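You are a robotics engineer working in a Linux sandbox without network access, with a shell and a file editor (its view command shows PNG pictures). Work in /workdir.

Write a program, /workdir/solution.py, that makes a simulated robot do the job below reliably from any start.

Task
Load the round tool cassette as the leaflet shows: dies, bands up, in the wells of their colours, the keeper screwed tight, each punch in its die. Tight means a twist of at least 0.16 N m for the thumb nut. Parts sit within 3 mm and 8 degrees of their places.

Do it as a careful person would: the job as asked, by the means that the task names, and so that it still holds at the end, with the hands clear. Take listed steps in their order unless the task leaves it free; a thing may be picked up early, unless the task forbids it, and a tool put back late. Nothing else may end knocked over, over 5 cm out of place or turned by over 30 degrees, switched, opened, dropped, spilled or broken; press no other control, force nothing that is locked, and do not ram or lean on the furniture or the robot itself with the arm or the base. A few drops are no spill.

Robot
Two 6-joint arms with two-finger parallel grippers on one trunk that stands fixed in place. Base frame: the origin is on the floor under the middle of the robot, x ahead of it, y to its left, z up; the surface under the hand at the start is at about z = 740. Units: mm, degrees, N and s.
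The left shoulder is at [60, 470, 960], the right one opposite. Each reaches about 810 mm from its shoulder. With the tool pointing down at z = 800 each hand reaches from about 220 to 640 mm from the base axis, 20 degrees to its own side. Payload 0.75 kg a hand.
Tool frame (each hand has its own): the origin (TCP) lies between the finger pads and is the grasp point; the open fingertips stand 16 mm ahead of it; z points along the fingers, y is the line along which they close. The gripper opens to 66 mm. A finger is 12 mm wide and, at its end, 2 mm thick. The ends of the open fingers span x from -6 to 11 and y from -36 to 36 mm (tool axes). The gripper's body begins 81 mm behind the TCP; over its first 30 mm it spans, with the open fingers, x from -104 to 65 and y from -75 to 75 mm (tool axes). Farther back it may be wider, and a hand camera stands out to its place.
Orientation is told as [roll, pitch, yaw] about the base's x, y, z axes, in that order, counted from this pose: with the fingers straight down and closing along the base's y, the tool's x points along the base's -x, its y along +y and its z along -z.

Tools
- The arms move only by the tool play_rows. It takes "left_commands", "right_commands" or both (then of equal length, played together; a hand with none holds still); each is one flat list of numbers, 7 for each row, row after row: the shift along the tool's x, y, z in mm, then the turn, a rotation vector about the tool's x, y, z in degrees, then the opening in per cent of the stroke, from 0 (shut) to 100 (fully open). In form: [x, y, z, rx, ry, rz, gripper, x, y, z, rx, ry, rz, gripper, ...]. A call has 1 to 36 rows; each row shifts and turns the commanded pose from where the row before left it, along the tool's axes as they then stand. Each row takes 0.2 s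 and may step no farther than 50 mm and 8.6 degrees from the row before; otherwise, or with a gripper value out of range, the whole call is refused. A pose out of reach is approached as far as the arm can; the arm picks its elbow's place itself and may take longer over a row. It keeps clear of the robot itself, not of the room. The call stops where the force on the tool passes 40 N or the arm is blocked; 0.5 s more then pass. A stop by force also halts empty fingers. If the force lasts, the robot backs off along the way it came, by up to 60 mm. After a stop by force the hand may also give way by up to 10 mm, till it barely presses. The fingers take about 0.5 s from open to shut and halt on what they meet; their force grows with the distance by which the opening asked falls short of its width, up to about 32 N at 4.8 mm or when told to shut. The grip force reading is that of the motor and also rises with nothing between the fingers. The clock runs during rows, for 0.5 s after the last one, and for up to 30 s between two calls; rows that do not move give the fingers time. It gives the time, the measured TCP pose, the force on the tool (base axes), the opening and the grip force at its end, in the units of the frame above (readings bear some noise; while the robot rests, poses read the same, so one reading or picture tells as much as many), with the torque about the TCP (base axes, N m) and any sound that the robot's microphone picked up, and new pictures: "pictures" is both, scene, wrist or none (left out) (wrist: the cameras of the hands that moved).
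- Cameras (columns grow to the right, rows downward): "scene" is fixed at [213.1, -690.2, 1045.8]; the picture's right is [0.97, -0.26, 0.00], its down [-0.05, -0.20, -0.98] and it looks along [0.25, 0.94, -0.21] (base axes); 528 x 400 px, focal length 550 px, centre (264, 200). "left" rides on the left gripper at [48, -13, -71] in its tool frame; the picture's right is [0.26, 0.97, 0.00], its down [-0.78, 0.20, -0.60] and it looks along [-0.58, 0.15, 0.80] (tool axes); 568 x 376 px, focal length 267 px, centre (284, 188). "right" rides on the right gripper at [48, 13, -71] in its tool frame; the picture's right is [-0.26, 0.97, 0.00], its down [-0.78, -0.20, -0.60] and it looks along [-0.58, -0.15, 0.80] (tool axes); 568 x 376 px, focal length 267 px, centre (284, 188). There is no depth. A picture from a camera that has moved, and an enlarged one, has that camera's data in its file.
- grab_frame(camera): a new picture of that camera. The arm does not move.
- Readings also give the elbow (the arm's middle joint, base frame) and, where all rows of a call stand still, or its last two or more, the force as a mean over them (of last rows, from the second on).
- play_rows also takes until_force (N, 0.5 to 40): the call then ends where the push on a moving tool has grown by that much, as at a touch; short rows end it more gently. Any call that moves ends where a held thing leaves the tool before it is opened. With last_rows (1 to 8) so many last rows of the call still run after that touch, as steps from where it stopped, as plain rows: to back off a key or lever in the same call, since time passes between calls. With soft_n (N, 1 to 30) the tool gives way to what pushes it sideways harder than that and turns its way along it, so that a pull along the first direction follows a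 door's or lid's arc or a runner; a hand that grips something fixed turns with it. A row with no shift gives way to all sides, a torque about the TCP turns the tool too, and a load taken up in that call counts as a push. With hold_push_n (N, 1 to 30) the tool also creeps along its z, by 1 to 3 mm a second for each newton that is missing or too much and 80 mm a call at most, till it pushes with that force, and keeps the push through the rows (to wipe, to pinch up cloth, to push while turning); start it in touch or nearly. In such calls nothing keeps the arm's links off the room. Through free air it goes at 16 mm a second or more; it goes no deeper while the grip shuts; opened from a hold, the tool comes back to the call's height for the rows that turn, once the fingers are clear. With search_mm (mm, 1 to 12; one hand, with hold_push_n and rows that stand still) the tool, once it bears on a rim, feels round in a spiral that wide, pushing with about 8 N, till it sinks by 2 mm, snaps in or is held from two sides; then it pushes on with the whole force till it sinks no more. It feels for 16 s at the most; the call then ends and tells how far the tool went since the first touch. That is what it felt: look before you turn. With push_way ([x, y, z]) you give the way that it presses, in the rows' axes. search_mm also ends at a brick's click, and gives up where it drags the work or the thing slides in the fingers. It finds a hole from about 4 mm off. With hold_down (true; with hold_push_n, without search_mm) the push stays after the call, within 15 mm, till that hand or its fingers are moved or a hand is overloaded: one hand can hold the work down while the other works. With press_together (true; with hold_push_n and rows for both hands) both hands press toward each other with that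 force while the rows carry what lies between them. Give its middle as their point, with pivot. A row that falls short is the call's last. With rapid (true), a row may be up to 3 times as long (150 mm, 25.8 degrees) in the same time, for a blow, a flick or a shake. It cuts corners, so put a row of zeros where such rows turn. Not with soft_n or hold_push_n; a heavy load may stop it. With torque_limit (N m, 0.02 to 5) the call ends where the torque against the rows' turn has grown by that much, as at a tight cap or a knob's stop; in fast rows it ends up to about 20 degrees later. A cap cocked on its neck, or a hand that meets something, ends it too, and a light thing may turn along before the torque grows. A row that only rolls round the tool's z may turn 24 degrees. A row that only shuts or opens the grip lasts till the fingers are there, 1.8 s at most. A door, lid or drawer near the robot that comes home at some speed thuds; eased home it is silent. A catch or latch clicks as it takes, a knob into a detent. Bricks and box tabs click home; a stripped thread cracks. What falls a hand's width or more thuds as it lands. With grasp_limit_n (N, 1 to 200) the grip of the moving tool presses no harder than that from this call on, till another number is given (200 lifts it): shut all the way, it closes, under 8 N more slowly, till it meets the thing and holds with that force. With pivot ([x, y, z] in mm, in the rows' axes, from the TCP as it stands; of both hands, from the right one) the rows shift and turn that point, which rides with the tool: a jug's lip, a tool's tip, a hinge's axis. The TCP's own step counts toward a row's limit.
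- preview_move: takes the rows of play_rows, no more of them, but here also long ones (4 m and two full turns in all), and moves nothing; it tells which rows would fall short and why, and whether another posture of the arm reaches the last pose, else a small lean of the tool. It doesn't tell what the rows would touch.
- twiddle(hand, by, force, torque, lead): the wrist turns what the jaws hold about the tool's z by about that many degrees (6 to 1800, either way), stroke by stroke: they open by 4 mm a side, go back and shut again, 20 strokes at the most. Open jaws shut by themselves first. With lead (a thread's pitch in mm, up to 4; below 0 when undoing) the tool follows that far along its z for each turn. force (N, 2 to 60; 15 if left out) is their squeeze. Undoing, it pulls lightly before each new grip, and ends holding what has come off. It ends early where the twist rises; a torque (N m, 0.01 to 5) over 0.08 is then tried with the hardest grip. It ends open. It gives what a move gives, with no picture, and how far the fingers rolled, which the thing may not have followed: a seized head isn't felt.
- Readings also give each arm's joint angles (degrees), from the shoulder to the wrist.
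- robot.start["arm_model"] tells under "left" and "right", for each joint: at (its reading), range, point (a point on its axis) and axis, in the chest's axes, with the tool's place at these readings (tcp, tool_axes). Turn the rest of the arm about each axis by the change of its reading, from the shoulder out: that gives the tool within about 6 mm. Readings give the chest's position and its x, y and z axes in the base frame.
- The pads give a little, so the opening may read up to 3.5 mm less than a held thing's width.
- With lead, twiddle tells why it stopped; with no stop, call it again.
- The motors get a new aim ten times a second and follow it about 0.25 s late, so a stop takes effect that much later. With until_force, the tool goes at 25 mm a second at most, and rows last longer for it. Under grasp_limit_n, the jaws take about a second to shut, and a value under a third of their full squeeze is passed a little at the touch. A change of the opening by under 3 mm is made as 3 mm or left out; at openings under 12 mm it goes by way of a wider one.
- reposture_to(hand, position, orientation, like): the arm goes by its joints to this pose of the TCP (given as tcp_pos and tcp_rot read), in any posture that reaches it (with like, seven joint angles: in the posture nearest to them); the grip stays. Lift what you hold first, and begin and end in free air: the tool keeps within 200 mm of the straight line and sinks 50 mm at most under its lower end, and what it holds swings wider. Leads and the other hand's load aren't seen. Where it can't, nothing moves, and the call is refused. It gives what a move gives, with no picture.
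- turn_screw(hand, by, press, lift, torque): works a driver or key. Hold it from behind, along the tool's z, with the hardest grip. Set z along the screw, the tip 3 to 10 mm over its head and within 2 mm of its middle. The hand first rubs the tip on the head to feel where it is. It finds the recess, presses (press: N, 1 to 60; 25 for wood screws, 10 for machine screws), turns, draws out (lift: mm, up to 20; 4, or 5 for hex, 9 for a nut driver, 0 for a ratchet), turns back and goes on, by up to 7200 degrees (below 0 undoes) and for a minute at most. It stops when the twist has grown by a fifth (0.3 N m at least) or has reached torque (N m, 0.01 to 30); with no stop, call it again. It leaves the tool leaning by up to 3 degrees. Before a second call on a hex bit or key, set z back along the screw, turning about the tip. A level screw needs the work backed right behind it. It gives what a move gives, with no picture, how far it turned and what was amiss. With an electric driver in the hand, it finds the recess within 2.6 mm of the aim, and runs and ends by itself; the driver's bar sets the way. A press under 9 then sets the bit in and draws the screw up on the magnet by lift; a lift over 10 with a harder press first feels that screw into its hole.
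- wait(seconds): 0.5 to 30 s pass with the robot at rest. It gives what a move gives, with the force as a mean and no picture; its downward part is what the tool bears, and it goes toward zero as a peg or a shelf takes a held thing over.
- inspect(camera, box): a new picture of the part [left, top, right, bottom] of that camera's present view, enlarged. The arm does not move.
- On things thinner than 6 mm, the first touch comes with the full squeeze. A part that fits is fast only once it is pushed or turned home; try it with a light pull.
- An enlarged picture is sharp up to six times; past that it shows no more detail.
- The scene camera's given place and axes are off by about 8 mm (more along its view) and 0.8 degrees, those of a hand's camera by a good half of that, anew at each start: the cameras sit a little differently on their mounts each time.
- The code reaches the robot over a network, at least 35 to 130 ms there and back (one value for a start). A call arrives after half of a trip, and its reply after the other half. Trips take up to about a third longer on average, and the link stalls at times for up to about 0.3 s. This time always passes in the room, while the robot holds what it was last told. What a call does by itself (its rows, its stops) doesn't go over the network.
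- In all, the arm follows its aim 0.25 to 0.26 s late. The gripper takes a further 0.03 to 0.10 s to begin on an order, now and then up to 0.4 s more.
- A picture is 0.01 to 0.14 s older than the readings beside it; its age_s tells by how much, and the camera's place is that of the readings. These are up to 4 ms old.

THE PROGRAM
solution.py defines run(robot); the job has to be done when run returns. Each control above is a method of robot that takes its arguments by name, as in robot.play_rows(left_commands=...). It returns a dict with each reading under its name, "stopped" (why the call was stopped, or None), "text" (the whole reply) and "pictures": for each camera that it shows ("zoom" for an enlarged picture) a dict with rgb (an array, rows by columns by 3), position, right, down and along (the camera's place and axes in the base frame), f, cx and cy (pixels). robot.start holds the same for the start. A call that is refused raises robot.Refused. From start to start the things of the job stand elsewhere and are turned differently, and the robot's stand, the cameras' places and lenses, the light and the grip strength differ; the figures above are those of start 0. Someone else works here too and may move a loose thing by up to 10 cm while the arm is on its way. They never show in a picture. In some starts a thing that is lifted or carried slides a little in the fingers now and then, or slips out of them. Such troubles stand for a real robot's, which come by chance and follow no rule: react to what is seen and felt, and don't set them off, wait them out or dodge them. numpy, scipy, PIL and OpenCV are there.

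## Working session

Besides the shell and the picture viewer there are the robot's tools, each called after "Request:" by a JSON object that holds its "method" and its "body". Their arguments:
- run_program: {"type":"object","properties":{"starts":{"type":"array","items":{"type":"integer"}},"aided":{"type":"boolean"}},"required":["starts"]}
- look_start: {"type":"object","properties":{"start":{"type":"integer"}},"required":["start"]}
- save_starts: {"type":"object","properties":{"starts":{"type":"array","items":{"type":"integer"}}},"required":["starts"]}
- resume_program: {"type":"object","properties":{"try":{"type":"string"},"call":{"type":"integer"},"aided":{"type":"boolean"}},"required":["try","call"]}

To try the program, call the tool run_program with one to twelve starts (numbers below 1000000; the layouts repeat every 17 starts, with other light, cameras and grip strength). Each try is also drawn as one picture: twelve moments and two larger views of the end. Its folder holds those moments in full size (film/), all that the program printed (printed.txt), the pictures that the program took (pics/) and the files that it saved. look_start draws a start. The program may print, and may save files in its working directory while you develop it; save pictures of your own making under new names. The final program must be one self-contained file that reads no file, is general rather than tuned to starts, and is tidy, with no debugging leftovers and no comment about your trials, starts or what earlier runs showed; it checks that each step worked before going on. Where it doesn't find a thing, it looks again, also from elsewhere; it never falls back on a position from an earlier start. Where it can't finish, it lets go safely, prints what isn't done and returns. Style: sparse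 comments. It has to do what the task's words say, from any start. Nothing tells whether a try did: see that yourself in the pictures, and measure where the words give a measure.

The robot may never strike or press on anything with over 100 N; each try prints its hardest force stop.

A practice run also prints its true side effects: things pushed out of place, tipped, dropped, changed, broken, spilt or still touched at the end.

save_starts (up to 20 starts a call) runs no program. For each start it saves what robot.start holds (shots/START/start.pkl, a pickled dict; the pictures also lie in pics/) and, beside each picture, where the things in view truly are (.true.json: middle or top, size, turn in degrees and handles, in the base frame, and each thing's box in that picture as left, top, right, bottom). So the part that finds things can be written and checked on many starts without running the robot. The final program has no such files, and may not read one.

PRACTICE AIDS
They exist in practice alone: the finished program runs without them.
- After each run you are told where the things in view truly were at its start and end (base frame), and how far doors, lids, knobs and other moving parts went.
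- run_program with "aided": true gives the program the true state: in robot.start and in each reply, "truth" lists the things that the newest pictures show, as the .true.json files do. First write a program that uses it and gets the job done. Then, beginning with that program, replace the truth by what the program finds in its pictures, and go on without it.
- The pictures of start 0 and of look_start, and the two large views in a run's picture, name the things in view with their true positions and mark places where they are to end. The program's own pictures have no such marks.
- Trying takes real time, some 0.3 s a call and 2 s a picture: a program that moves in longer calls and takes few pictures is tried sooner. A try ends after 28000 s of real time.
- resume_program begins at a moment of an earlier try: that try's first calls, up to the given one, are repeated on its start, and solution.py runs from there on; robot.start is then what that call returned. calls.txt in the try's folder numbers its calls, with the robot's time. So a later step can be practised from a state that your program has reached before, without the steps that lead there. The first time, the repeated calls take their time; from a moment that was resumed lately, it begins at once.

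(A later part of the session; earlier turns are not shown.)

```bash
cd /workdir && cat src/g_find.py src/g_plan.py
```

```text
# ---------------------------------------------------------------- finding the parts

class Finder:
    """Looks over the table for the parts whose places are not known."""

    # a part's coloured patch: its height, how far off its middle may lie, its least and greatest size
    PATCHES = {'die': (19, 22, 8, 900), 'punch': (52, 14, 8, 600), 'nut': (13, 12, 60, 1400), 'stand': (18, 45, 1500, 2e4)}

    def __init__(self, bench):
        self.bench = bench

    def lost(self):
        return [part for part in self.bench.parts if part.state == 'lost']

    def ways(self, part):
        """The ways in which the part may lie: (yaw, pitch)."""
        if part.kind in ('base', 'stand', 'keeper'):
            return [(yaw, 0) for yaw in range(0, int(part.period), 10)]
        return [(0, 0), (0, 180)] + [(yaw, 90) for yaw in range(0, 360, 12)]

    def cues(self, view, part):
        """Pixels at which the part may show, the point of the part that they would be, and how nearly."""
        if part.kind == 'keeper' or (part.kind == 'base' and self.bench.keeper.state == 'seated'):
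            x, y = np.meshgrid(np.arange(200, 700, 50.0), np.arange(-400, 480, 50.0))
            points = np.c_[x.ravel(), y.ravel(), np.full(x.size, TABLE)]
            if part.kind == 'base':
                points = points[np.linalg.norm((points - part.last)[:, :2], axis=1) < 140]
            uv = view.project(points)
            return [(pixel, np.zeros(3), 30) for pixel in uv[view.inside(uv, -10)]]
        if part.kind == 'base':
            return [(pixel, WELL_RING * heading(angle) + BASE_TOP * EZ, 24)
                    for colour, angle in WELLS.items() for pixel in view.patches(colour, 60, 2500)]
        height, reach, *sizes = self.PATCHES[part.kind]
        pixels = view.patches(part.colour or {'nut': 'brass', 'stand': 'wood'}[part.kind], *sizes)
        clear = self.bench.sight(view, part).open_to(apply(inv(view.T), view.on_level(pixels, TABLE + 12)))
        return [(pixel, height * EZ, reach) for pixel in pixels[clear]]

    def free(self, view, part, at):
        """Whether the part could stand at this place, and near enough to be made out."""
        blocks = [block[:6] + (2 * TABLE,) for p in self.bench.parts if p.state == 'loose' and p is not part
                  for block in p.blocks()]
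        return (170 < at[0] < 720 and -450 < at[1] < 520 and norm((at - view.T[:3, 3])[:2]) < 340
                and clearance(np.eye(4), at[None] * (1, 1, 0) + TABLE * EZ, blocks, 1e4)[0] > -1
                and self.credible(view, part, at))

    def credible(self, view, part, at):
        """False for a drawing on the leaflet, and for a place where the part could not be taken."""
        if part.doubted and norm((at - part.last)[:2]) < 35:
            return False
        base = self.bench.base
        over_base = base.state != 'lost' and norm((at - base.middle)[:2]) < base.radius + 10
        return at[0] < LEAFLET + 10 or over_base or view.on_mat(at, min(part.radius, 50))

    def whole(self, view, part, C):
        """Whether enough of a small part is in view to tell it from others."""
        outline = part.shape.outline(inv(C)[:3, 3])[0]
        return part.radius > 40 or view.open_to(apply(C, outline)).mean() > 0.72

    def guesses(self, view, part, cue, shape, ways):
        """How well the part matches at the cue in each way: (score, place, yaw, pitch), the best first."""
        (pixel, point, reach), found = cue, []
        for yaw, pitch in ways:
            T = pose(rot(EZ * yaw), TABLE * EZ) @ part.rest(pitch)
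            level = apply(T, point)
            T = shifted(T, view.on_level(pixel, level[2]) - level)
            if self.free(view, part, apply(T, point * EZ)):
                C, score = slide(view, shape, inv(view.T) @ T, reach)
                middle = apply(T, point)
                at = T[:3, 3] + view.on_level(view.pixel(apply(C, point)), middle[2]) - middle
                found.append((score, at, yaw, pitch))
        return sorted(found, key=lambda guess: -guess[0])

    def confirm(self, arm, part, point, reach, at):
        """Take a close picture of a likely place and fit the part in each way that it may lie."""
        bench = self.bench
        view = arm.look(at, part.radius + part.height * (0.9 if part.kind == 'punch' else 0.4) + 10 + norm(point[:2]))
        guesses = self.guesses(view, part, (view.project(at), point, reach), bench.shape_of(part), self.ways(part))
        tried = [g for pitch in (0, 90, 180) for g in [g for g in guesses if g[3] == pitch][:2] if g[0] > 0.6 * guesses[0][0]]
        fits = []
        for _, place, yaw, pitch in tried:
            part.put(place, yaw, pitch, 20.0, 10.0 if pitch == 90 or not part.colour else 60.0)
            fit = bench.match(view, part, 5.0)
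            fits.append((fit[2] - 0.1 * (pitch != 0), fit, bench.belief[part.name], pitch))
        if fits:
            score, fit, place, pitch = max(fits, key=lambda fit: fit[0])
            log('confirm', part.name, [(round(float(f[1][2]), 2), f[3]) for f in fits], place)
            part.put(place, place[3], pitch, 20.0, 15.0)
            log('whole', round(view.open_to(apply(fit[0], part.shape.outline(inv(fit[0])[:3, 3])[0])).mean(), 2), self.credible(view, part, part.middle))
            if score > 0.5 and self.whole(view, part, fit[0]) and bench.accept(view, part, *fit):
                return
            dump(view, bench.shape_of(part), fit[0])
        part.state = 'lost'

    def rummage(self, arm, part, at):
        """Fit a part that has fallen and may lean or lie on something, in any way at all, near this point."""
        bench = self.bench
        view = bench.sight(arm.look(at, part.radius + part.height + 12), part)
        if part is bench.keeper:
            shape, point, step, steepest = keeper_shape(holes=False), 10 * EZ, 12, 40
        else:
            shape, point, step, steepest = part.shape, self.PATCHES[part.kind][0] * EZ, 13 if part.kind == 'punch' else 20, 181
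        tilts = [tilt * heading(a) for tilt in range(0, steepest, step)
                 for a in np.linspace(0, 360, 1 + int(360 * math.sin(math.radians(tilt)) / step), endpoint=False)]
        starts = [pose(rot(tilt), view.on_level(view.project(at), TABLE + level) - rot(tilt) @ point)
                  for tilt in tilts for level in (25, 60)]
        ranked = sorted((slide(view, shape, inv(view.T) @ T, 24) for T in starts), key=lambda fit: -fit[1])
        freedom, fits = np.diag(np.square([8, 8, 8, 10, 10, 5])), []
        for C, _ in ranked[:12]:
            C = refine(view, shape, C, C, freedom, 2.5)[0]
            C = spin(view, part.shape, C, part.period) if part.period else C
            fits.append(refine(view, part.shape, C, C, freedom, 1.0))
        C, _, score = max(fits, key=lambda fit: fit[2])
        lowest = apply(view.T @ C, part.skin())[:, 2].min() - TABLE
        rests = clearance(view.T @ C, part.skin(), bench.blocks(), 1e4).min() < 7
        log('rummage', part.name, round(score, 2), untwist(view.T @ C), round(lowest, 1), rests)
        dump(view, part.shape, C)
        if score > 0.52 and lowest > -4 and rests and self.credible(view, part, apply(view.T @ C, part.height / 2 * EZ)):
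            bench.judge(part, view.T @ C)

    def fallen(self, view, part):
        """Points at which a part may show that has gone from its last place."""
        bench = self.bench
        if part.last is None or part not in bench.loading or bench.base.state == 'lost':
            return []
        if part is bench.keeper:
            pixels = [view.project(bench.base.T[:3, 3] + 45 * EZ)]
        else:
            known = [p for p in bench.parts if p.state == 'loose' and p is not bench.base]
            pixels = [pixel for pixel in view.patches(part.colour or 'brass', 25, 2500)
                      if all(norm(view.on_level(pixel, p.middle[2]) - p.middle) > p.size for p in known)]
        points = [view.on_level(pixel, TABLE + 40) for pixel in pixels if view.inside(pixel, 25)]
        near = [at for at in points if norm((at - view.T[:3, 3])[:2]) < 240 and at[0] < bench.wall + 40]
        return sorted(near, key=lambda at: norm(at - part.last))[:3]

    def scan(self, view):
        bench, arm = self.bench, view.arm
        for part in self.lost():
            view = arm.own(view)
            shape, ways = bench.shape_of(part), self.ways(part)
            if part is bench.keeper:
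                shape, ways = keeper_shape(holes=False), ways[:1]
            ranked = [(*best[0], cue) for cue in self.cues(view, part)
                      for best in [self.guesses(view, part, cue, shape, ways)] if best]
            likely = []
            for score, place, yaw, pitch, (_, point, reach) in sorted(ranked, key=lambda guess: -guess[0]):
                at = place + rot(EZ * yaw) @ part.rest(pitch)[:3, :3] @ point
                if score > 0.36 and all(norm(place - other[0]) > 20 for other in likely):
                    likely.append((place, point, reach, view.project(at), at[2]))
            for _, point, reach, pixel, level in likely[:3]:
                if part.state == 'lost':
                    self.confirm(arm, part, point, reach, view.on_level(pixel, level))
            for at in self.fallen(arm.own(view), part):
                if part.state == 'lost':
                    self.rummage(arm, part, at)

    def viewpoints(self):
        """A hand and poses for it, of which the first that it reaches will do."""
        left, right = self.bench.arms
        for last in [part.last for part in self.lost() if part.last is not None]:
            arm = min(self.bench.arms, key=lambda a: norm(a.chain.shoulder - last) + 150 * (a.load is not None))
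            outward = bearing(last - arm.chain.shoulder)
            for turn, aside in ((0, 0), (45, 40), (-45, 40), (0, -90)):
                at = np.r_[last[:2], TABLE + 20] + aside * heading(outward + 2 * turn)
                axes = [hand_axes(outward + turn * k, lean) for lean in range(0, 41, 10) for k in (1, 0.4)]
                yield arm, [pose(R, at - R @ (-25, 0, 165)) for R in axes]
        for shift in (0, 110, -110):
            rows = [(250 + abs(shift) / 3, 0), (380 - abs(shift) / 3, 5), (470, 15 + abs(shift) / 10)]
            for arm, y, order in ((left, 220 + shift, rows), (right, -130 - shift, rows[::-1])):
                for x, lean in order:
                    yield arm, [pose(hand_axes(0, lean + more), (x, y, TABLE + 210)) for more in (0, 10, 20, 30)]

    def survey(self, wanted):
        """Look from one place after another, first where lost parts were last, till the wanted ones are found."""
        for arm, poses in self.viewpoints():
            if all(part.state != 'lost' for part in wanted):
                return
            T = next((T for T in poses if arm.reaches(T)), None)
            if T is not None:
                self.bench.use(arm)
                arm.opening = arm.opening if arm.load else arm.STROKE
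                self.bench.travel(arm, T)
                self.scan(arm.look())


# ---------------------------------------------------------------- choosing grips

# a grip is told by its slant against the part's axis and its yaw about that axis
SLANTS, YAWS = np.arange(-180, 180, 5), np.arange(-180, 180, 10)
GRIP_AXES = np.array([[hand_axes(yaw, slant) for yaw in YAWS] for slant in SLANTS])
# ways to take a part: the opening to spare, how much higher to grip, how far the fingers may graze, the penalty
TAKES = [(22, 0.0, 0.0, 0.0), (11, 0.0, 0.0, 1.0), (11, 3.5, 0.0, 4.0), (8, 3.5, 4.0, 30.0)]
UPRIGHT_REACH = 578.0


class Planner:
    """Finds the hand and grip that bring a part to its seat, by way of the table if need be."""

    def __init__(self, bench):
        self.bench, self.known, self.missed = bench, {}, []

    def strain(self, arm, poses, gap, blocks, rise):
        """How awkward it is to come down to each pose; infinite where it can't be done."""
        flat = poses.reshape(-1, 4, 4)
        cost = np.full(len(flat), np.inf)
        ok = (flat[:, 2, 2] < -0.45) & (flat[:, 2, 0] < 0.8) & (np.abs(flat[:, 2, 1]) < 0.3)
        ok[ok] = arm.reaches(flat[ok]) & arm.reaches(above(flat[ok], rise))
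        if ok.any():
            T, skin = flat[ok], hand_skin(gap)
            lever = np.linalg.norm((skin - PAD)[:, ::2], axis=1) + 5
            way = np.array([T, shifted(T, 18 * EZ), above(T, 25), above(T, rise)])
            room = (clearance(way, skin, blocks, self.bench.wall) / lever).min(axis=(0, 2))
            q, lean = arm.joints(T), np.degrees(np.arcsin(np.clip(-T[:, 2, 0], -1, 1)))
            terms = [lean / 28, np.minimum(lean, 0) / 25, T[:, 2, 1] / 0.1, np.maximum(48 - q[:, 2], 0) / 14, q[:, 3] / 55,
                     np.maximum(32 - q[:, 4], 0) / 10, q[:, 5] / 130, np.maximum(0.2 - room, 0) / 0.09]
            cost[ok] = np.where(room > 0.05, np.square(terms).sum(0), np.inf)
        return cost.reshape(poses.shape[:-2])

    def grips(self, part, T, height):
        """The tool's pose for each grip on the part at T, taken at this height along its axis."""
        poses = np.zeros(GRIP_AXES.shape[:2] + (4, 4))
        poses[..., :3, :3], poses[..., 3, 3] = GRIP_AXES, 1
        poses[..., :3, 3] = height * EZ - GRIP_AXES @ part.pad
        return T @ poses

    def seating(self, arm, part, height):
        """The strain of seating the part, for each grip."""
        bench = self.bench
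        T = shifted(bench.base.T @ bench.seat(part, 0.0), part.drop * EZ)
        cost = 1.5 * self.strain(arm, self.grips(part, T, height), part.width + 9, bench.blocks(part), 60)
        if part is bench.nut:
            cost[SLANTS != 0] = np.inf
        if part.period:
            cost = np.maximum(cost, np.maximum(np.roll(cost, 1, 1), np.roll(cost, -1, 1)) - 1)
        cost = np.min([np.roll(cost, k, 1) for k in range(0, 36, int(part.period or 10) // 10)], axis=0)
        return cost.max(1, keepdims=True) if part.kind == 'punch' else cost

    def spots(self, part):
        """Free places on the table that suit both hands, the best first."""
        x, y = np.meshgrid(np.arange(270, 481, 15.0), np.arange(-150, 301, 15.0))
        points = np.c_[x.ravel(), y.ravel(), np.full(x.size, TABLE + 200)]
        blocks = [block[:6] + (2 * TABLE,) for block in self.bench.blocks(part)]
        free = clearance(np.eye(4), points, blocks, 1e4) - part.radius
        far = [np.linalg.norm(points[:, :2] - arm.chain.shoulder[:2], axis=1) for arm in self.bench.arms]
        spots = []
        for weight in (1.0, 0.15, 0.0):
            cost = (np.maximum(far[0] - 530, 0) + weight * np.maximum(far[1] - 530, 0)) / 40 + np.maximum(85 - free, 0) / 15
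            cost += np.linalg.norm(points[:, :2] - (340, 30), axis=1) / 400
            for spot in spots:
                cost[np.linalg.norm(points[:, :2] - spot, axis=1) < 50] = np.inf
            spots.append(points[np.where(free > 22, cost, np.inf).argmin(), :2])
        return spots

    def places(self, part):
        """All poses in which the part could be set down, the upright ones first."""
        spots = self.spots(part)
        ways = [(spot, 0, 0) for spot in spots] + [(spot, 90, yaw) for spot in spots for yaw in range(0, 360, 30)]
        return [pose(rot(EZ * yaw), (*spot, TABLE)) @ part.rest(pitch) for spot, pitch, yaw in ways]

    def anyhow(self, arm):
        """Poses just over the table for the held part as it hangs from an upright hand."""
        poses = []
        for spot in self.spots(arm.load):
            tool = pose(hand_axes(bearing(spot - arm.chain.shoulder[:2]), 0), (*spot, TABLE))
            skin = np.vstack([hand_skin(arm.gap), apply(arm.grasp, arm.load.skin())])
            poses.append(shifted(tool @ arm.grasp, skin[:, 2].max() * EZ))
        return poses

    def resting(self, arm, part, n, height):
        """The least strain of each slant with the part in its n-th place on the table."""
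        key = 'resting', arm.side, n, height
            grips = self.grips(part, self.known['places'][n], height)
            self.known[key] = self.strain(arm, grips, part.width + 16, self.bench.blocks(part), 60).min(1, keepdims=True)

    def onward(self, arm, part, height, hops):
        """For each grip: the least strain still to come, and the number of the place to rest the part in, if any."""
        key = 'onward', arm.side, height, hops
            best = self.seating(arm, part, height) + 0 * YAWS
            choice = np.full(best.shape, -1)
            for n, T in enumerate(self.known['places'] if hops else ()):
                again = part.grip_height(T)
                after = min((self.resting(other, part, n, again) + self.onward(other, part, again, hops - 1)[0]).min()
                            for other in self.bench.arms)
                total = self.resting(arm, part, n, height) + part.relay_cost + after
                best, choice = np.minimum(best, total), np.where(total < best, n, choice)
            self.known[key] = best, choice

    def pick(self, part):
        """The hand, its pose and opening for taking the part, and where to rest it (None: straight to its seat)."""
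        place, options = self.bench.where(part), []
        places = self.places(part)[:15 if pitch_of(place) else 3]
        self.known = {'places': places}
        blocks = self.bench.blocks(part) if part.state == 'askew' else self.bench.blocks()
        for spare, higher, leeway, penalty in TAKES:
            if any(option[0] < penalty for option in options):
                break
            height = part.grip_height(place) + higher * round(place[2, 2])
            grips = self.grips(part, place, height)
            lower = [block[:5] + (block[5] - leeway, block[6] - leeway) for block in blocks]
            for arm in self.bench.arms:
                rest, choice = self.onward(arm, part, height, 2)
                total = self.strain(arm, shifted(grips, leeway / 2 * EZ), part.width + spare, lower, 60) + rest + penalty
                for T in (T for other, T in self.missed if other is arm):
                    total += 15 * np.exp(-np.square((grips - T) / (0.6, 0.6, 0.6, 30)).sum((-2, -1)))
                best = np.unravel_index(total.argmin(), total.shape)
                options.append((total[best], arm, grips[best], part.width + spare, choice[best]))
        total, arm, T, opening, choice = min(options, key=lambda option: option[0])
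        if not np.isfinite(total):
            raise Blocked(f'no hand can bring the {part.name} to its place')
        log('plan', part.name, arm.side, 'cost', round(total, 1), 'lean', round(math.degrees(math.asin(-T[2, 0]))), 'yaw', round(bearing(np.cross(T[:3, 1], EZ))), 'open', opening, 'rest', None if choice < 0 else (places[choice][:3, 3], pitch_of(places[choice])))
        return arm, T, opening, None if choice < 0 else places[choice]

    def hold(self, part, slant):
        """The hand and its pose for a grip, up to this slant, on a part that stays where it sits."""
        grips = self.grips(part, self.bench.base.T @ self.bench.seat(part), part.hold)[np.abs(SLANTS) <= slant]
        costs = [self.strain(arm, grips, part.width + 12, self.bench.blocks(), 60) for arm in self.bench.arms]
        if not np.isfinite(np.min(costs)):
            raise Blocked(f'no hand can hold the {part.name} where it sits')
        side, *best = np.unravel_index(np.argmin(costs), np.shape(costs))
        return self.bench.arms[side], grips[tuple(best)]

    def berth(self):
        """How to shift the base so that a hand can stand upright over it; None if it may stay."""
        bench = self.bench
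        at = bench.base.T[:3, 3]
        far = lambda p: min(norm((p - arm.chain.shoulder)[:2]) for arm in bench.arms)
        if far(at) < UPRIGHT_REACH:
            return None
        blocks = [b[:6] + (2 * TABLE,) for b in bench.blocks(bench.base, *bench.dies.values(), bench.keeper)]
        gaps = lambda d: clearance(np.eye(4), at + 99 * EZ + np.linspace(0, 1, 9)[:, None] * d, blocks, 1e4) - bench.base.radius
        shifts = [length * heading(a) for length in range(20, 131, 5) for a in range(0, 360, 10)]
        shifts = [d for d in shifts if far(at + d) < UPRIGHT_REACH - 8 and gaps(d).min() > min(gaps(d)[0] - 0.5, 6)]
        if not shifts:
            raise Blocked('there is no room to bring the base nearer')
        return min(shifts, key=lambda d: norm(d) + 0.8 * far(at + d))

    def put(self, arm, places):
        """Of these poses for the held part, the number of the one that strains least; None if none will do."""
        cost = self.strain(arm, np.array(places) @ inv(arm.grasp), arm.load.width + 9, self.bench.blocks(), 45)
        return int(cost.argmin()) if np.isfinite(cost.min()) else None
```

```bash
cd /workdir && cat src/h_job.py src/rec.py exp.py lg.py ed.py
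```

```text
# ---------------------------------------------------------------- the job

# twists as the wrist reads them: the least for a tight nut, and one that is plenty
TIGHT, PLENTY = 0.16, 0.35
# where the nut's foot is held for a stroke of the wrist
STROKE_GRIP = np.array([0.5, 0.0, 16.0])


class Job(Bench):
    """Loads the cassette, one part after the other."""

    def __init__(self, robot):
        super().__init__(robot)
        self.planner, self.finder = Planner(self), Finder(self)
        self.tight = False

    def undone(self):
        return [part for part in self.loading if part.state != 'seated' or (part is self.nut and not self.tight)]

    def lookout(self, arm, T, target, rise):
        """A pose over T from which the hand's camera has the target well in view."""
        T = above(T, rise)
        back = max(apply(inv(T), target)[0] - 5, 0) / max(math.hypot(T[0, 0], T[1, 0]), 0.5)
        T = shifted(T, min(back, 70) * unit(T[:3, 0] * (1, 1, 0)))
        inward = unit((arm.chain.shoulder - T[:3, 3]) * (1, 1, 0))
        return next((U for U in (shifted(T, k * inward) for k in range(0, 60, 10)) if arm.reaches(U)), T)

    def see(self, arm, part, slack=5.0):
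        """Look at the part, or at the base that it sits in; it is lost if it isn't there."""
        if part.state == 'askew':
            return self.check(arm.look(part.middle, part.size + 18), part)
        part = self.base if part.state == 'seated' else part
        view = self.observe(arm, part, slack) or self.observe(arm, part, 25.0)
        if not view:
            part.lose(part.middle)
            raise Blocked(f'the {part.name} is not where it was')
        return view

    def approach(self, arm, part, T, opening):
        """Go and look at the part from over the grip T. False if it stands so far off that T won't do."""
        self.use(arm)
        arm.opening, before = opening, self.where(part)
        self.travel(arm, self.lookout(arm, T, apply(before, part.height / 2 * EZ), 85))
        self.see(arm, part)
        moved = untwist(inv(before) @ self.where(part))
        return norm(moved[:3]) < 8 and norm(moved[3:6 if part.period else 5]) < 8

    def shut(self, arm, part):
        opening = arm.opening
        arm.fingers(0.0)
        if abs(arm.gap + 0.7 - part.width) > 3.0:
            arm.fingers(opening)
            raise Blocked(f'the fingers did not close on the {part.name}')

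    def grip(self, arm, part, axes, height):
        """Come down and shut the fingers on the part, this far along its axis."""
        first, at = self.where(part), height * EZ

        def goal():
            place = self.where(part)
            R = swing(first[:3, 2], place[:3, 2]) @ axes
            return pose(R, apply(place, at) - R @ part.pad)

        top = max(block[6] for block in part.blocks(first))
        arm.line(above(goal(), top - apply(first, at)[2] + 18))
        self.see(arm, part, 3.0)
        arm.line(goal(), 12)
        log('at grip', apply(goal(), PAD) - apply(arm.tool(), PAD))
        arm.settle(goal(), PAD, 1.0 if part is self.nut else 1.5, 3)
        self.shut(arm, part)
        grasp = inv(arm.tool()) @ self.where(part)
        square = swing(grasp[:3, 2], unit(grasp[:3, 2] * (1, 0, 1))) @ grasp[:3, :3]
        arm.load, arm.grasp = part, pose(square, apply(grasp, at) * (1, 0, 1) - square @ at)

    def rise(self, arm, straight, to):
        arm.corner(shifted(arm.tool(), straight * EZ), to, 13)

    def pick(self, part):
        """Take the part. Gives the hand, and where to rest the part if it can't go straight to its seat."""
        for _ in range(3):
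            self.wall = max([LEAFLET] + [apply(p.T, p.skin())[:, 0].max() + 5 for p in (self.base, part)])
            arm, T, opening, rest = self.planner.pick(part)
            axis, height = part.T[:3, 2], apply(inv(part.T) @ T, part.pad)[2]
            if self.approach(arm, part, T, opening) or part.state == 'seated':
                break
        if part.state == 'seated':
            return arm, None
        self.planner.missed.append((arm, T))
        self.grip(arm, part, swing(axis, part.T[:3, 2]) @ T[:3, :3], height)
        self.planner.missed.clear()
        sunk = 0 if part.state == 'loose' else part.mouth_z - part.seat_z + 5
        part.state = 'held'
        self.rise(arm, sunk + 15, above(arm.tool(), sunk + 45))
        self.weigh_up(arm)
        return arm, rest

    def slipping(self, arm):
        """Whether the held part has slid so far that the pads barely have it."""
        pad = apply(inv(arm.grasp), arm.load.pad)
        return pad[2] > arm.load.height + 0.5 or norm(pad[:2]) > 6

    def release(self, arm, spare):
        arm.relax()
        part, arm.load = arm.load, None
        place = arm.tool() @ arm.grasp
        arm.fingers(part.width + spare)
        return place

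    def withdraw(self, arm, part, target):
        self.rise(arm, part.height - part.hold + 14, self.lookout(arm, arm.tool(), target, 55))

    def set_down(self, arm, rests):
        """Stand or lay the held part on the table, in the first of these ways that will do."""
        part = arm.load
        for rest in rests + self.planner.anyhow(arm):
            places = [rest @ pose(rot(EZ * a)) for a in range(0, 360, 10)]
            n = self.planner.put(arm, shifted(places, 3 * EZ))
            if n is not None:
                break
        else:
            raise Blocked(f'there is no way to set the {part.name} down')
        goal = lambda: places[n] @ inv(arm.grasp)
        self.travel(arm, above(goal(), 45))
        self.weigh_up(arm)
        arm.line(shifted(goal(), 8 * EZ), 12)
        arm.line(shifted(goal(), -4 * EZ), 4, learn=False)
        log('down', untwist(inv(places[n]) @ arm.tool() @ arm.grasp))
        place, pitch = self.release(arm, 16), pitch_of(rest)
        part.put(place[:3, 3], bearing(place[:3, 2 if pitch == 90 else 0]), pitch, 5.0, 4.0)
        self.withdraw(arm, part, part.middle)
        self.see(arm, part)

    def turns(self, part):
        """The turns about its axis at which the part fits its seat."""
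        if part is self.punches['yellow']:
            return self.dies['yellow'].turn + np.arange(0, 360, 60)
        return np.arange(0, 360, part.period or 10)

    def hover(self, arm, T):
        """Come down to T, again if the held part's foot ends up to one side."""
        foot = arm.grasp[:3, 3]
        for again in range(4):
            if again:
                arm.line(shifted(T, 14 * EZ), 14, rest=0)
            arm.line(T, 8)
            miss = apply(T, foot) - apply(arm.tool(), foot)
            log('hover', miss, rotvec(T[:3, :3] @ arm.tool()[:3, :3].T))
            if norm(miss[:2]) < 0.7 + 0.15 * again and abs(miss[2]) < 2.5:
                break

    def lower(self, arm, seat, height, slack):
        """Lower the held part to `height` over its seat, stirring it where it catches. True if it got there."""
        part = arm.load
        goal = lambda aside=0, turn=0: shifted(seat @ pose(rot(EZ * turn)) @ inv(arm.grasp), aside + height * EZ)
        left = lambda: apply(inv(seat) @ arm.tool(), arm.grasp[:3, 3])
        arm.line(goal(), 4.5, learn=False)
        for radius in (1.2, 2.4, None):
            log('lowered', height, left(), arm.reply[arm.side + '_force'])
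            if left()[2] < height + slack or radius is None:
                return left()[2] < height + slack
            turn = 2.5 * radius * (part is self.keeper or part is self.punches['yellow'])
            ring = [goal(radius * heading(a), turn * math.sin(math.radians(1.5 * a))) for a in range(0, 720, 45)]
            arm.follow([arm.joints(T) for T in ring + [goal()]], learn=False)

    def look_past(self, arm, T):
        """The held keeper hides the base, so see the base from one side of the pose T."""
        for side in (1, -1):
            aside = shifted(T, side * 95 * unit(T[:3, 1] * (1, 1, 0)))
            if arm.reaches(aside):
                self.travel(arm, aside)
                if self.observe(arm, self.base):
                    return
        self.base.lose(self.base.middle)
        raise Blocked('the base is not where it was')

    def insert(self, arm):
        """Bring the held part into its seat. False if it does not go in as it is held."""
        part = arm.load
        depth, clear = part.mouth_z - part.seat_z, self.summit() - part.seat_z
        seat = lambda turn=None: self.base.T @ self.seat(part, turn)
        goal = lambda height: shifted(seat() @ inv(arm.grasp), height * EZ)
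        best_of = lambda turns: self.planner.put(arm, [shifted(seat(turn), (part.drop + 1.5) * EZ) for turn in turns])
        for _ in range(4):
            if part is self.punches['yellow']:
                self.find_flats(arm)
            turns, before = self.turns(part), self.base.T
            n = best_of(turns)
            if n is None or self.slipping(arm):
                return False
            part.turn = turns[n]
            over = self.lookout(arm, goal(0), apply(seat(), depth * EZ), clear + 22)
            if part is self.keeper:
                self.look_past(arm, over)
                self.travel(arm, goal(clear + 14))
            else:
                self.travel(arm, over)
                self.see(arm, self.base)
            self.weigh_up(arm)
            if norm((self.base.T - before)[:3, 3]) > 15 or best_of([part.turn]) is None or self.slipping(arm):
                continue
            if part is not self.keeper:
                arm.corner(goal(clear + 15), goal(depth + 15))
                self.observe(arm, self.base)
                self.weigh_up(arm)
            self.hover(arm, goal(depth + 3))
            if part is self.nut:
                return self.lower(arm, seat(), depth - 7, 9.0)
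            if self.lower(arm, seat(), depth - 8, 4.5) and self.lower(arm, seat(), part.drop - 5, 7.5):
                return True
            arm.line(shifted(arm.tool(), (clear + 10) * EZ), 13)
            self.weigh_up(arm)
        return False

    def let_go(self, arm):
        """Leave the held part in its seat, and see how it sits."""
        part = arm.load
        self.release(arm, 9)
        part.state, part.pitch = 'seated', 0
        self.withdraw(arm, part, apply(self.where(part), part.height / 2 * EZ))
        self.check(self.see(arm, self.base), part)

    def tighten(self, arm):
        """Turn on in small steps till the twist is plenty or the pads slip in the hardest grip. True if it lasts."""
        twists = []
        for _ in range(10):
            arm.roll(arm.chain.inverse(arm.aim)[5] + 2.5)
            twists.append(arm.twist())
            if len(twists) >= 3 and np.mean(twists[-3:]) >= PLENTY:
                break
        log('tighten', np.array(twists), np.mean(twists[1:]), arm.q[5], arm.gap, arm.reply[arm.side + '_finger_force'])
        return np.mean(twists[1:]) >= TIGHT

    def stroke(self, arm):
        """Turn the nut as far as the wrist goes, slowly when it is nearly down. True once it is tight."""
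        near = self.nut.askew[2, 3] - self.base.T[2, 3] < self.nut.seat_z + 1.8
        step = 4.6 if near else 9.2
        while arm.q[5] < 145:
            first = arm.tool()
            free = arm.roll(min(arm.chain.inverse(arm.aim)[5] + 34.9 * step, 160), step, torque_limit=0.11)
            log('stroke', near, round(arm.q[5]), free, round(arm.twist(), 2), arm.tool()[:3, 3] - first[:3, 3], arm.gap)
            if not free and arm.q[5] < 148 and self.tighten(arm):
                return True
            if free and near and arm.twist() > TIGHT:
                break
        return False

    def regrip(self, arm):
        """Roll back with open fingers and take the nut anew, in line with the wrist."""
        nut = self.nut
        arm.relax()
        arm.fingers(nut.width + 10)
        arm.roll(-160)
        if not self.weigh_up(arm):
            raise Blocked('the nut is not seen on the stud')
        nut.askew = arm.tool() @ arm.grasp
        axes = swing(arm.tool()[:3, 2], -EZ) @ arm.tool()[:3, :3]
        miss = arm.grasp[:3, 3] - STROKE_GRIP
        log('regrip', miss, untwist(inv(self.base.T @ self.seat(nut)) @ nut.askew), rotvec(axes @ arm.tool()[:3, :3].T))
        if norm(miss[:2]) > 1.3 or abs(miss[2]) > 2.5:
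            self.hover(arm, pose(axes, nut.askew[:3, 3] - axes @ STROKE_GRIP))
        self.shut(arm, nut)
        arm.grasp = inv(arm.tool()) @ nut.askew
        if nut.askew[2, 3] - self.base.T[2, 3] > STUD_TOP - 2.7:
            arm.line(shifted(arm.tool(), -5 * EZ), 4.5, learn=False)

    def screw(self, arm):
        """Run the held nut down with strokes of the wrist, and tighten it."""
        self.nut.state, self.nut.askew = 'askew', arm.tool() @ arm.grasp
        for _ in range(14):
            self.tight = self.stroke(arm)
            if self.tight:
                break
            self.regrip(arm)
        self.belief.loosen(self.base.name, [0.7, 0.7, 0, 4])
        self.let_go(arm)

    def on_stud(self):
        nut = self.nut
        if nut.state != 'askew':
            return nut.state == 'seated'
        off = untwist(inv(self.base.T @ self.seat(nut)) @ nut.askew)
        return norm(off[:2]) < 4.5 and off[2] < 9.0 and norm(off[3:5]) < 15

    def hold(self, part, slant):
        """Grip a part that sits on the base."""
        arm, T = self.planner.hold(part, slant)
        if not self.approach(arm, part, T, part.width + 12):
            raise Blocked(f'the {part.name} has moved')
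        self.grip(arm, part, T[:3, :3], part.hold)
        return arm

    def tow(self, shift):
        """Draw the base over the mat by the keeper's hub."""
        arm = self.hold(self.keeper, 50)
        start = arm.tool()
        for _ in range(4):
            left = shift - (arm.tool() - start)[:3, 3] * (1, 1, 0)
            log('tow', shift, left, arm.tool()[:3, 3] - start[:3, 3], arm.reply[arm.side + '_force'])
            if norm(left) < 4:
                break
            arm.send([shifted(arm.aim, left * k) for k in np.linspace(0.1, 1, 10)])
        moved = (arm.tool() - start)[:3, 3]
        self.belief.x[self.belief.slots[self.base.name][:2]] += moved[:2]
        self.belief.loosen(self.base.name, [3, 3, 0, 5])
        self.let_go(arm)

    def advance(self, part):
        """Bring the part one step nearer to its place."""
        arm = next((arm for arm in self.arms if arm.load), None)
        if arm and arm.load is part and self.insert(arm):
            (self.screw if part is self.nut else self.let_go)(arm)
        elif arm:
            self.set_down(arm, self.planner.places(arm.load))
        elif part is self.nut and self.planner.berth() is not None:
            self.tow(self.planner.berth())
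        elif part is self.nut and self.on_stud():
            self.screw(self.hold(part, 0))
        else:
            arm, rest = self.pick(part)
            if rest is not None:
                self.set_down(arm, [rest] + self.planner.places(part))

    def recover(self):
        """After a mishap: see what the hands still hold, and bring them clear."""
        reply = self.robot.wait(seconds=1.0)
        for arm in self.arms:
            arm.note(reply)
            self.belief.loosen(arm.side, 0.1 * arm.ERRORS)
            part = arm.load
            if part and part.state != 'held':
                self.release(arm, 9)
            elif part and arm.gap < part.width - 6:
                arm.load = None
                part.lose(apply(arm.tool(), arm.grasp[:3, 3]))
            if arm.tool()[2, 3] < TABLE + 130:
                self.rise(arm, 35, self.lookout(arm, arm.tool(), arm.tool()[:3, 3], 70))
            if arm.load:
                self.weigh_up(arm)

    def attempt(self, step, *args):
        """Do a step; if it fails, say why and get clear. True if it went through."""
        for _ in range(3):
            try:
                step(*args)
                return step != self.recover
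            except (Blocked, self.robot.Refused) as trouble:
                print(trouble)
                log('TROUBLE', trouble)
                step, args = self.recover, ()
        return False

    def begin(self):
        for arm in self.arms:
            self.find_camera(arm, arm.own(View(self.robot.start['pictures'][arm.side], arm.gains)))
            arm.fingers(24)
            self.find_camera(arm, arm.look(apply(arm.tool(), 3 * EX), 36))
        self.finder.survey(self.parts)
        tell(self, *self.parts); save_state(self)

    def load(self):
        """Work on the first part that is not in its place, till all are or one has had too many tries."""
        tries, failures = dict.fromkeys(self.loading, 0), 0
        while self.undone() and tries[self.undone()[0]] < 20:
            part = self.undone()[0]
            tries[part] += 1
            if 'lost' in (part.state, self.base.state):
                self.attempt(self.finder.survey, [self.base, part])
                tries[part] += 6 * ('lost' in (part.state, self.base.state))
                part.doubted = False
            else:
                failures = 0 if self.attempt(self.advance, part) else failures + 1
            if failures >= 3 and part.state in ('loose', 'askew'):
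                part.lose(part.middle)
                part.doubted, failures = True, 0
            tell(self, part, self.base); save_state(self)

    def finish(self):
        for arm in self.arms:
            for _ in range(3):
                if arm.load:
                    self.attempt(self.set_down, arm, self.planner.places(arm.load))
        for arm in self.arms:
            self.attempt(self.park, arm)
        left = [part.name + ' (not found)' * (part.state == 'lost') for part in self.undone()]
        print('Not done: ' + ', '.join(left) if left else 'The cassette is loaded.')

import pickle, time
np.set_printoptions(precision=2, suppress=True, linewidth=200)
LOG = open('log.txt', 'w'); DUMPS = [0]; REC = [None]
def log(*a):
    print(f'[{REC[0].n if REC[0] else 0} {REC[0].clock if REC[0] else 0:.0f}s]', *a, file=LOG, flush=True)
def dump(view, shape, C):
    im = np.clip(view.rgb, 0, 255).astype(np.uint8)[..., ::-1].copy()
    X = shape.outline(inv(C)[:3, 3])[0]; Y = apply(C, X)
    for u, o in zip(view.pixel(Y), view.open_to(Y)):
        if np.abs(u).max() < 3000: cv2.circle(im, (int((u[0] - .5) * 16), int((u[1] - .5) * 16)), 16, (0, 255, 0) if o else (255, 0, 255), -1, cv2.LINE_AA, 4)
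    DUMPS[0] += 1; cv2.imwrite(f'fit_{REC[0].n:03d}_{DUMPS[0]:03d}.jpg', im)
class Recorder:
    def __init__(s, robot):
        s._r = robot; s.start = robot.start; s.Refused = robot.Refused; s.f = open('log.pkl', 'wb'); s.n = 0; REC[0] = s; s.truth = {}; s.clock = 0
        s.put('start', {}, robot.start)
    def put(s, name, kw, r):
        r = dict(r); s.clock = r.get('clock', s.clock)
        for t in r.get('truth') or (): s.truth[t['name']] = t
        if r.get('pictures'):
            r['pictures'] = {k: dict(v, rgb=cv2.imencode('.png', np.ascontiguousarray(v['rgb']))[1]) for k, v in r['pictures'].items()}
        pickle.dump((name, kw, r), s.f); s.f.flush()
    def __getattr__(s, name):
        def call(**kw):
            r = getattr(s._r, name)(**kw); s.n += 1; s.put(name, kw, r); return r
        return call
def truth_name(p, T):
    for n in T:
        if (p.kind in n.split()[-1:] or (p.kind == 'keeper' and 'keeper' in n)) and (not p.colour or p.colour in n): return n
def from_truth(b, robot):
    for p in b.parts:
        n = truth_name(p, robot.truth)
        if n and robot.truth[n]['tilt'] < 10: p.put(robot.truth[n]['centre'], robot.truth[n]['yaw'], 0, 3.0, 3.0)


def save_state(b):
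    d = dict(belief=b.belief.__dict__, start={k: v for k, v in b.robot.start.items() if k != 'truth'}, truth=b.robot.truth, n=b.robot.n,
             arms=[{k: (v.name if k == 'load' and v else v) for k, v in a.__dict__.items() if k not in ('robot', 'belief', 'chain', 'reply')} for a in b.arms],
             tight=b.tight, wall=b.wall, parts=[{k: v for k, v in p.__dict__.items() if k not in ('belief', 'shape')} for p in b.parts])
    pickle.dump(d, open(f'state_{b.robot.n:03d}.pkl', 'wb')); log('state saved')
def load_state(robot, path):
    d = pickle.load(open(path, 'rb')); now = robot.start; robot.start = d['start']; robot.n = d['n']; robot.truth = d['truth']
    b = Job(robot); b.tight, b.wall = d.get('tight', False), d.get('wall', 570); b.belief.__dict__.update(d['belief'])
    for p, s in zip(b.parts, d['parts']): p.__dict__.update({k: s[k] for k in ('pitch', 'turn', 'state', 'last', 'askew')})
    for a, s in zip(b.arms, d['arms']):
        a.__dict__.update(s); a.load = next((p for p in b.parts if p.name == s['load']), None)
    return b
def tell(b, *parts):
    for p in parts:
        t = b.robot.truth.get(truth_name(p, b.robot.truth)); T = b.where(p) if p.state not in ('lost', 'held') else np.eye(4)
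        log('TRUTH', p.name, *([t['centre'], t['yaw'], t['tilt']] if t else []), '| believed', p.state, p.pitch, apply(T, p.height / 2 * EZ), round(bearing(T[:3, 2 if p.pitch == 90 else 0])))
def text(r):
    return ' | '.join(l for l in r['text'].split('\n') if not any(k in l for k in ('chest', 'elbow', 'joint angles', 'joints allow')))




def run(robot):
    job = Job(Recorder(robot))
    job.attempt(job.begin)
    job.load()
    job.finish()
import sys,glob,re
pat=sys.argv[2] if len(sys.argv)>2 else 'TROUBLE|plan|check|tighten|tow|flats|lowered'
for d in sorted(glob.glob(f'/workdir/runs/{sys.argv[1]}*'),key=lambda d:int(d.split('start')[1])):
    print('==',d.split('/')[-1])
    for l in open(d+'/log.txt'):
        n=int(re.match(r'\[(\d+)',l)[1]) if l.startswith('[') else 0
        if len(sys.argv)>4 and not int(sys.argv[3])<=n<=int(sys.argv[4]): continue
        if re.search(pat,l) and 'state saved' not in l: print(re.sub(r' +',' ',l.rstrip()).replace('[ ','[')[:170])
def sub(path, old, new, count=1):
    path='/workdir/src/'+path+'.py'
    s=open(path).read(); assert old in s, (path, old[:70]); open(path,'w').write(s.replace(old,new,count))
```

```bash
cd /workdir && cat replay.py dev.py fits.py; python3 lg.py 020_start14 'fit base|tighten|stroke|TRUTH|TROUBLE|lowered|judge' | tail -50; ls runs/020_start14 | head -5; ls runs/020_start14/state_*
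```

```text
from dev import *
def lib():
    names=sorted(os.path.basename(f)[:-3] for f in glob.glob('/workdir/src/[a-q]_*.py') if 'arm0' not in f)
    g=load(*names); g['log']=lambda *a:print('   ',*a); g['dump']=lambda *a:0
    return g
class Rb: pass
def restore(g,path):
    d=pickle.load(open(path,'rb')); r=Rb(); r.start=d['start']; r.truth=d['truth']; b=g['Job'](r); b.belief.__dict__.update(d['belief'])
    for p,s in zip(b.parts,d['parts']): p.__dict__.update({k:s[k] for k in ('pitch','turn','state','last','askew')})
    for a,s in zip(b.arms,d['arms']):
        a.__dict__.update(s); a.load=next((p for p in b.parts if p.name==s['load']),None)
    return b
def view_at(g,b,L,k):
    n,kw,r=L[k]; arm=b.arms[kw['camera']=='right']
    arm.note(next(L[j][2] for j in range(k,-1,-1) if 'left_tcp_pos' in L[j][2]))
    return arm.own(g['View'](list(r['pictures'].values())[0],arm.gains))
import glob, pickle, sys, os, json
import numpy as np, cv2
np.set_printoptions(precision=2, suppress=True, linewidth=200)
def load(*names):
    g={}
    exec(compile(''.join(open(f'/workdir/src/{n}.py').read() for n in names),'lib','exec'),g); return g
def readlog(run):
    out=[]
    with open(glob.glob(f'/workdir/runs/{run}*')[0]+'/log.pkl','rb') as f:
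        while True:
            try: n,kw,r=pickle.load(f)
            except Exception: break
            for v in (r.get('pictures') or {}).values(): v['rgb']=cv2.imdecode(v['rgb'],1)
            out.append((n,kw,r))
    return out
def draw(view,items,scale=2,crop=None):
    im=np.clip(view.rgb,0,255).astype(np.uint8)[...,::-1]
    im=cv2.resize(im,None,fx=scale,fy=scale,interpolation=cv2.INTER_CUBIC); allu=[]
    for shape,C in items:
        X=shape.outline(np.linalg.inv(C)[:3,3])[0]; Y=X@C[:3,:3].T+C[:3,3]; ok=view.open_to(Y) if len(Y) else []
        for u,o in zip(view.pixel(Y),ok):
            cv2.circle(im,(int((u[0]*scale-0.5)*16),int((u[1]*scale-0.5)*16)),14,(0,255,0) if o else (255,0,255),-1,cv2.LINE_AA,4); allu.append(u)
    if crop is not None and allu:
        a=np.array(allu)*scale; x0,y0=np.maximum(a.min(0)-crop,0).astype(int); x1,y1=(a.max(0)+crop).astype(int); c=im[y0:y1,x0:x1]
        if c.size: im=c
    return im
def sheet(ims,out='/workdir/tmp/m.png',cols=4,cell=(440,300),labels=None):
    w,h=cell; rows=(len(ims)+cols-1)//cols; M=np.zeros((rows*h,cols*w,3),np.uint8)
    for k,i in enumerate(ims):
        s=min(w/i.shape[1],h/i.shape[0]); i=cv2.resize(i,(int(i.shape[1]*s),int(i.shape[0]*s)),interpolation=cv2.INTER_AREA if s<1 else cv2.INTER_CUBIC)
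        M[k//cols*h:k//cols*h+i.shape[0],k%cols*w:k%cols*w+i.shape[1]]=i
        if labels: cv2.putText(M,str(labels[k]),(k%cols*w+3,k//cols*h+13),0,0.45,(255,0,255),1)
    cv2.imwrite(out,M)
import sys
from dev import *
d=sorted(glob.glob(f'/workdir/runs/{sys.argv[1]}*'))[0]
lo,hi=(int(sys.argv[2]),int(sys.argv[3])) if len(sys.argv)>3 else (0,9999)
fs=[f for f in sorted(glob.glob(d+'/fit_*.jpg')) if lo<=int(os.path.basename(f).split('_')[1])<=hi]
cols=int(sys.argv[4]) if len(sys.argv)>4 else 6
w=min(1920//cols,640)
sheet([cv2.imread(f) for f in fs],cols=cols,cell=(w,int(w*.8)),labels=[os.path.basename(f)[4:-4] for f in fs])
[214 299s] stroke False 160 True 0.01 [-2.02 1.19 -1.12] 29.1
[221 318s] stroke False 159 True 0.06 [-2.11 1.49 -0.92] 29.1
[230 338s] stroke False 160 True 0.06 [-0.49 -0.6 -1.3 ] 28.8
[236 357s] stroke True 0 True 0.04 [-0.08 0.19 -0.48] 29.1
[237 369s] stroke True 160 True 0.11 [0.1 0.21 -0.31] 29.1
[243 381s] stroke True -91 False -0.16 [0.82 0.2 -0.39] 29.1
[252 390s] tighten [0.22 0.25 0.22 0.31 0.36 0.26 0.4 0.38 0.39] 0.32181356552846996 -70.77711095417082 29.1 32.7
[256 393s] fit base 0 0.62 miss [-6.61 -5.87 0.22 -0.26 -0.06 -0.8 ] surprise 11.1
[256 393s] judge nut [0.15 -0.16 0.07 -0.3 -0.22 -2.34] True
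[256 393s] TRUTH nut [424.0, 70.0, 797.0] 122.0 0 | believed seated 0 [424.76 68.96 797.06] 58
[256 393s] TRUTH base [424.0, 70.0, 769.0] 89.0 0 | believed loose 0 [424.76 68.96 769.06] 98
[275 424s] TRUTH yellow punch [268.0, 94.0, 771.0] -35.0 0 | believed loose 0 [268.68 92.35 770.84] 30
[275 424s] TRUTH base [424.0, 70.0, 769.0] 89.0 0 | believed loose 0 [424.98 68.99 769.07] 98
[284 440s] TRUTH yellow punch [267.0, 94.0, 818.0] -35.0 1 | believed held 0 [0. 0. 31.] 0
[284 440s] TRUTH base [424.0, 70.0, 769.0] 89.0 0 | believed loose 0 [424.93 68.97 769.07] 98
[287 443s] fit base 0 0.72 miss [-0.14 -0.28 0.44 -0.03 0.25 0.1 ] surprise 1.2
[290 445s] fit base 0 0.71 miss [-0.13 -0.25 -0.24 -0.03 0.11 5.64] surprise 14.5
[297 453s] lowered 8.0 [0.67 -3.67 16.02] [6.3, -7.1, 13.9]
[298 457s] lowered 8.0 [0.32 -4.07 16.14] [16.7, -17.6, -0.5]
[299 461s] lowered 8.0 [0.4 -5.1 16.12] [17.6, -19.0, -2.4]
[304 467s] fit base 0 0.75 miss [0.2 0.08 0.06 -0.1 -0.08 3.21] surprise 7.5
[307 469s] fit base 0 0.77 miss [-0.27 0.04 -0.14 -0.2 -0.05 0.13] surprise 1.6
[310 472s] lowered 8.0 [0.04 0.21 7.91] [2.0, -1.8, 4.4]
[311 474s] lowered -5.0 [-0.86 -1.37 0.01] [1.4, -4.4, 13.0]
[315 478s] fit base 0 0.7 miss [-0.11 0.54 0.9 -0.01 -0. -0.58] surprise 2.2
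[315 478s] judge yellow punch [0.39 -0.26 -0.32 -0.11 0.02 -0. ] True
[315 478s] TRUTH yellow punch [440.0, 42.0, 787.0] -1.0 0 | believed seated 0 [440.87 40.12 787.08] 89
[315 478s] TRUTH base [424.0, 70.0, 769.0] 89.0 0 | believed loose 0 [424.89 69. 769.08] 89
[323 488s] TRUTH red punch [549.0, 58.0, 812.0] 16.0 0 | believed held 0 [0. 0. 31.] 0
[323 488s] TRUTH base [424.0, 70.0, 769.0] 89.0 0 | believed loose 0 [424.95 69.03 769.06] 89
[325 491s] fit base 0 0.7 miss [0.13 -0.42 -0.32 -0.31 0.19 0.22] surprise 1.7
[328 494s] fit base 0 0.67 miss [-0.48 -0.58 -0.08 -0.26 0.13 0.09] surprise 1.8
[335 502s] lowered 8.0 [-0.37 0.51 8.41] [-1.0, 3.0, 3.3]
[336 503s] lowered -5.0 [0.73 -0.95 0.29] [-1.7, 2.2, 12.1]
[340 507s] fit base 0 0.68 miss [-0.28 -0.17 -0.1 -0.23 0.02 -0.23] surprise 1.5
[340 507s] judge red punch [-0.14 0.55 0.69 0.38 -0.08 0.01] True
[340 507s] TRUTH red punch [391.0, 71.0, 787.0] 24.0 1 | believed seated 0 [391.84 69.62 787.12] 9
[340 507s] TRUTH base [424.0, 70.0, 769.0] 89.0 0 | believed loose 0 [424.84 69. 769.12] 89
[357 540s] TRUTH blue punch [268.0, 17.0, 771.0] 161.0 0 | believed loose 0 [269.98 14.85 771.02] 150
[357 540s] TRUTH base [424.0, 70.0, 769.0] 89.0 0 | believed loose 0 [425.02 69.37 769.11] 89
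[366 557s] TRUTH blue punch [268.0, 17.0, 815.0] 160.0 1 | believed held 0 [0. 0. 31.] 0
[366 557s] TRUTH base [424.0, 70.0, 769.0] 89.0 0 | believed loose 0 [425. 69.06 769.14] 89
[368 560s] fit base 0 0.72 miss [-0.42 0.12 0.34 -0.11 0.43 0.25] surprise 1.9
[371 563s] fit base 0 0.72 miss [0.17 -0.06 -0.15 -0.24 0.15 0.07] surprise 1.7
[374 566s] lowered 8.0 [0.38 0.49 7.47] [-2.7, 2.0, 4.3]
[375 568s] lowered -5.0 [-0.73 0.31 0.25] [-0.9, 1.5, 9.9]
[379 572s] fit base 0 0.71 miss [0.11 0.23 -0.03 0.08 0.17 -0.47] surprise 2.1
[379 572s] judge blue punch [0.34 0.1 1.29 -0.21 0.12 0.01] True
[379 572s] TRUTH blue punch [440.0, 98.0, 787.0] 139.0 0 | believed seated 0 [442.13 97.32 787.15] 129
[379 572s] TRUTH base [424.0, 70.0, 769.0] 89.0 0 | believed loose 0 [425.12 69.04 769.15] 89
calls.txt
film
film.png
fit_008_001.jpg
fit_010_002.jpg
runs/020_start14/state_039.pkl
runs/020_start14/state_048.pkl
runs/020_start14/state_067.pkl
runs/020_start14/state_075.pkl
runs/020_start14/state_094.pkl
runs/020_start14/state_102.pkl
runs/020_start14/state_117.pkl
runs/020_start14/state_134.pkl
runs/020_start14/state_143.pkl
runs/020_start14/state_154.pkl
runs/020_start14/state_171.pkl
runs/020_start14/state_180.pkl
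runs/020_start14/state_256.pkl
runs/020_start14/state_275.pkl
runs/020_start14/state_284.pkl
runs/020_start14/state_315.pkl
runs/020_start14/state_323.pkl
runs/020_start14/state_340.pkl
runs/020_start14/state_357.pkl
runs/020_start14/state_366.pkl
runs/020_start14/state_379.pkl
```

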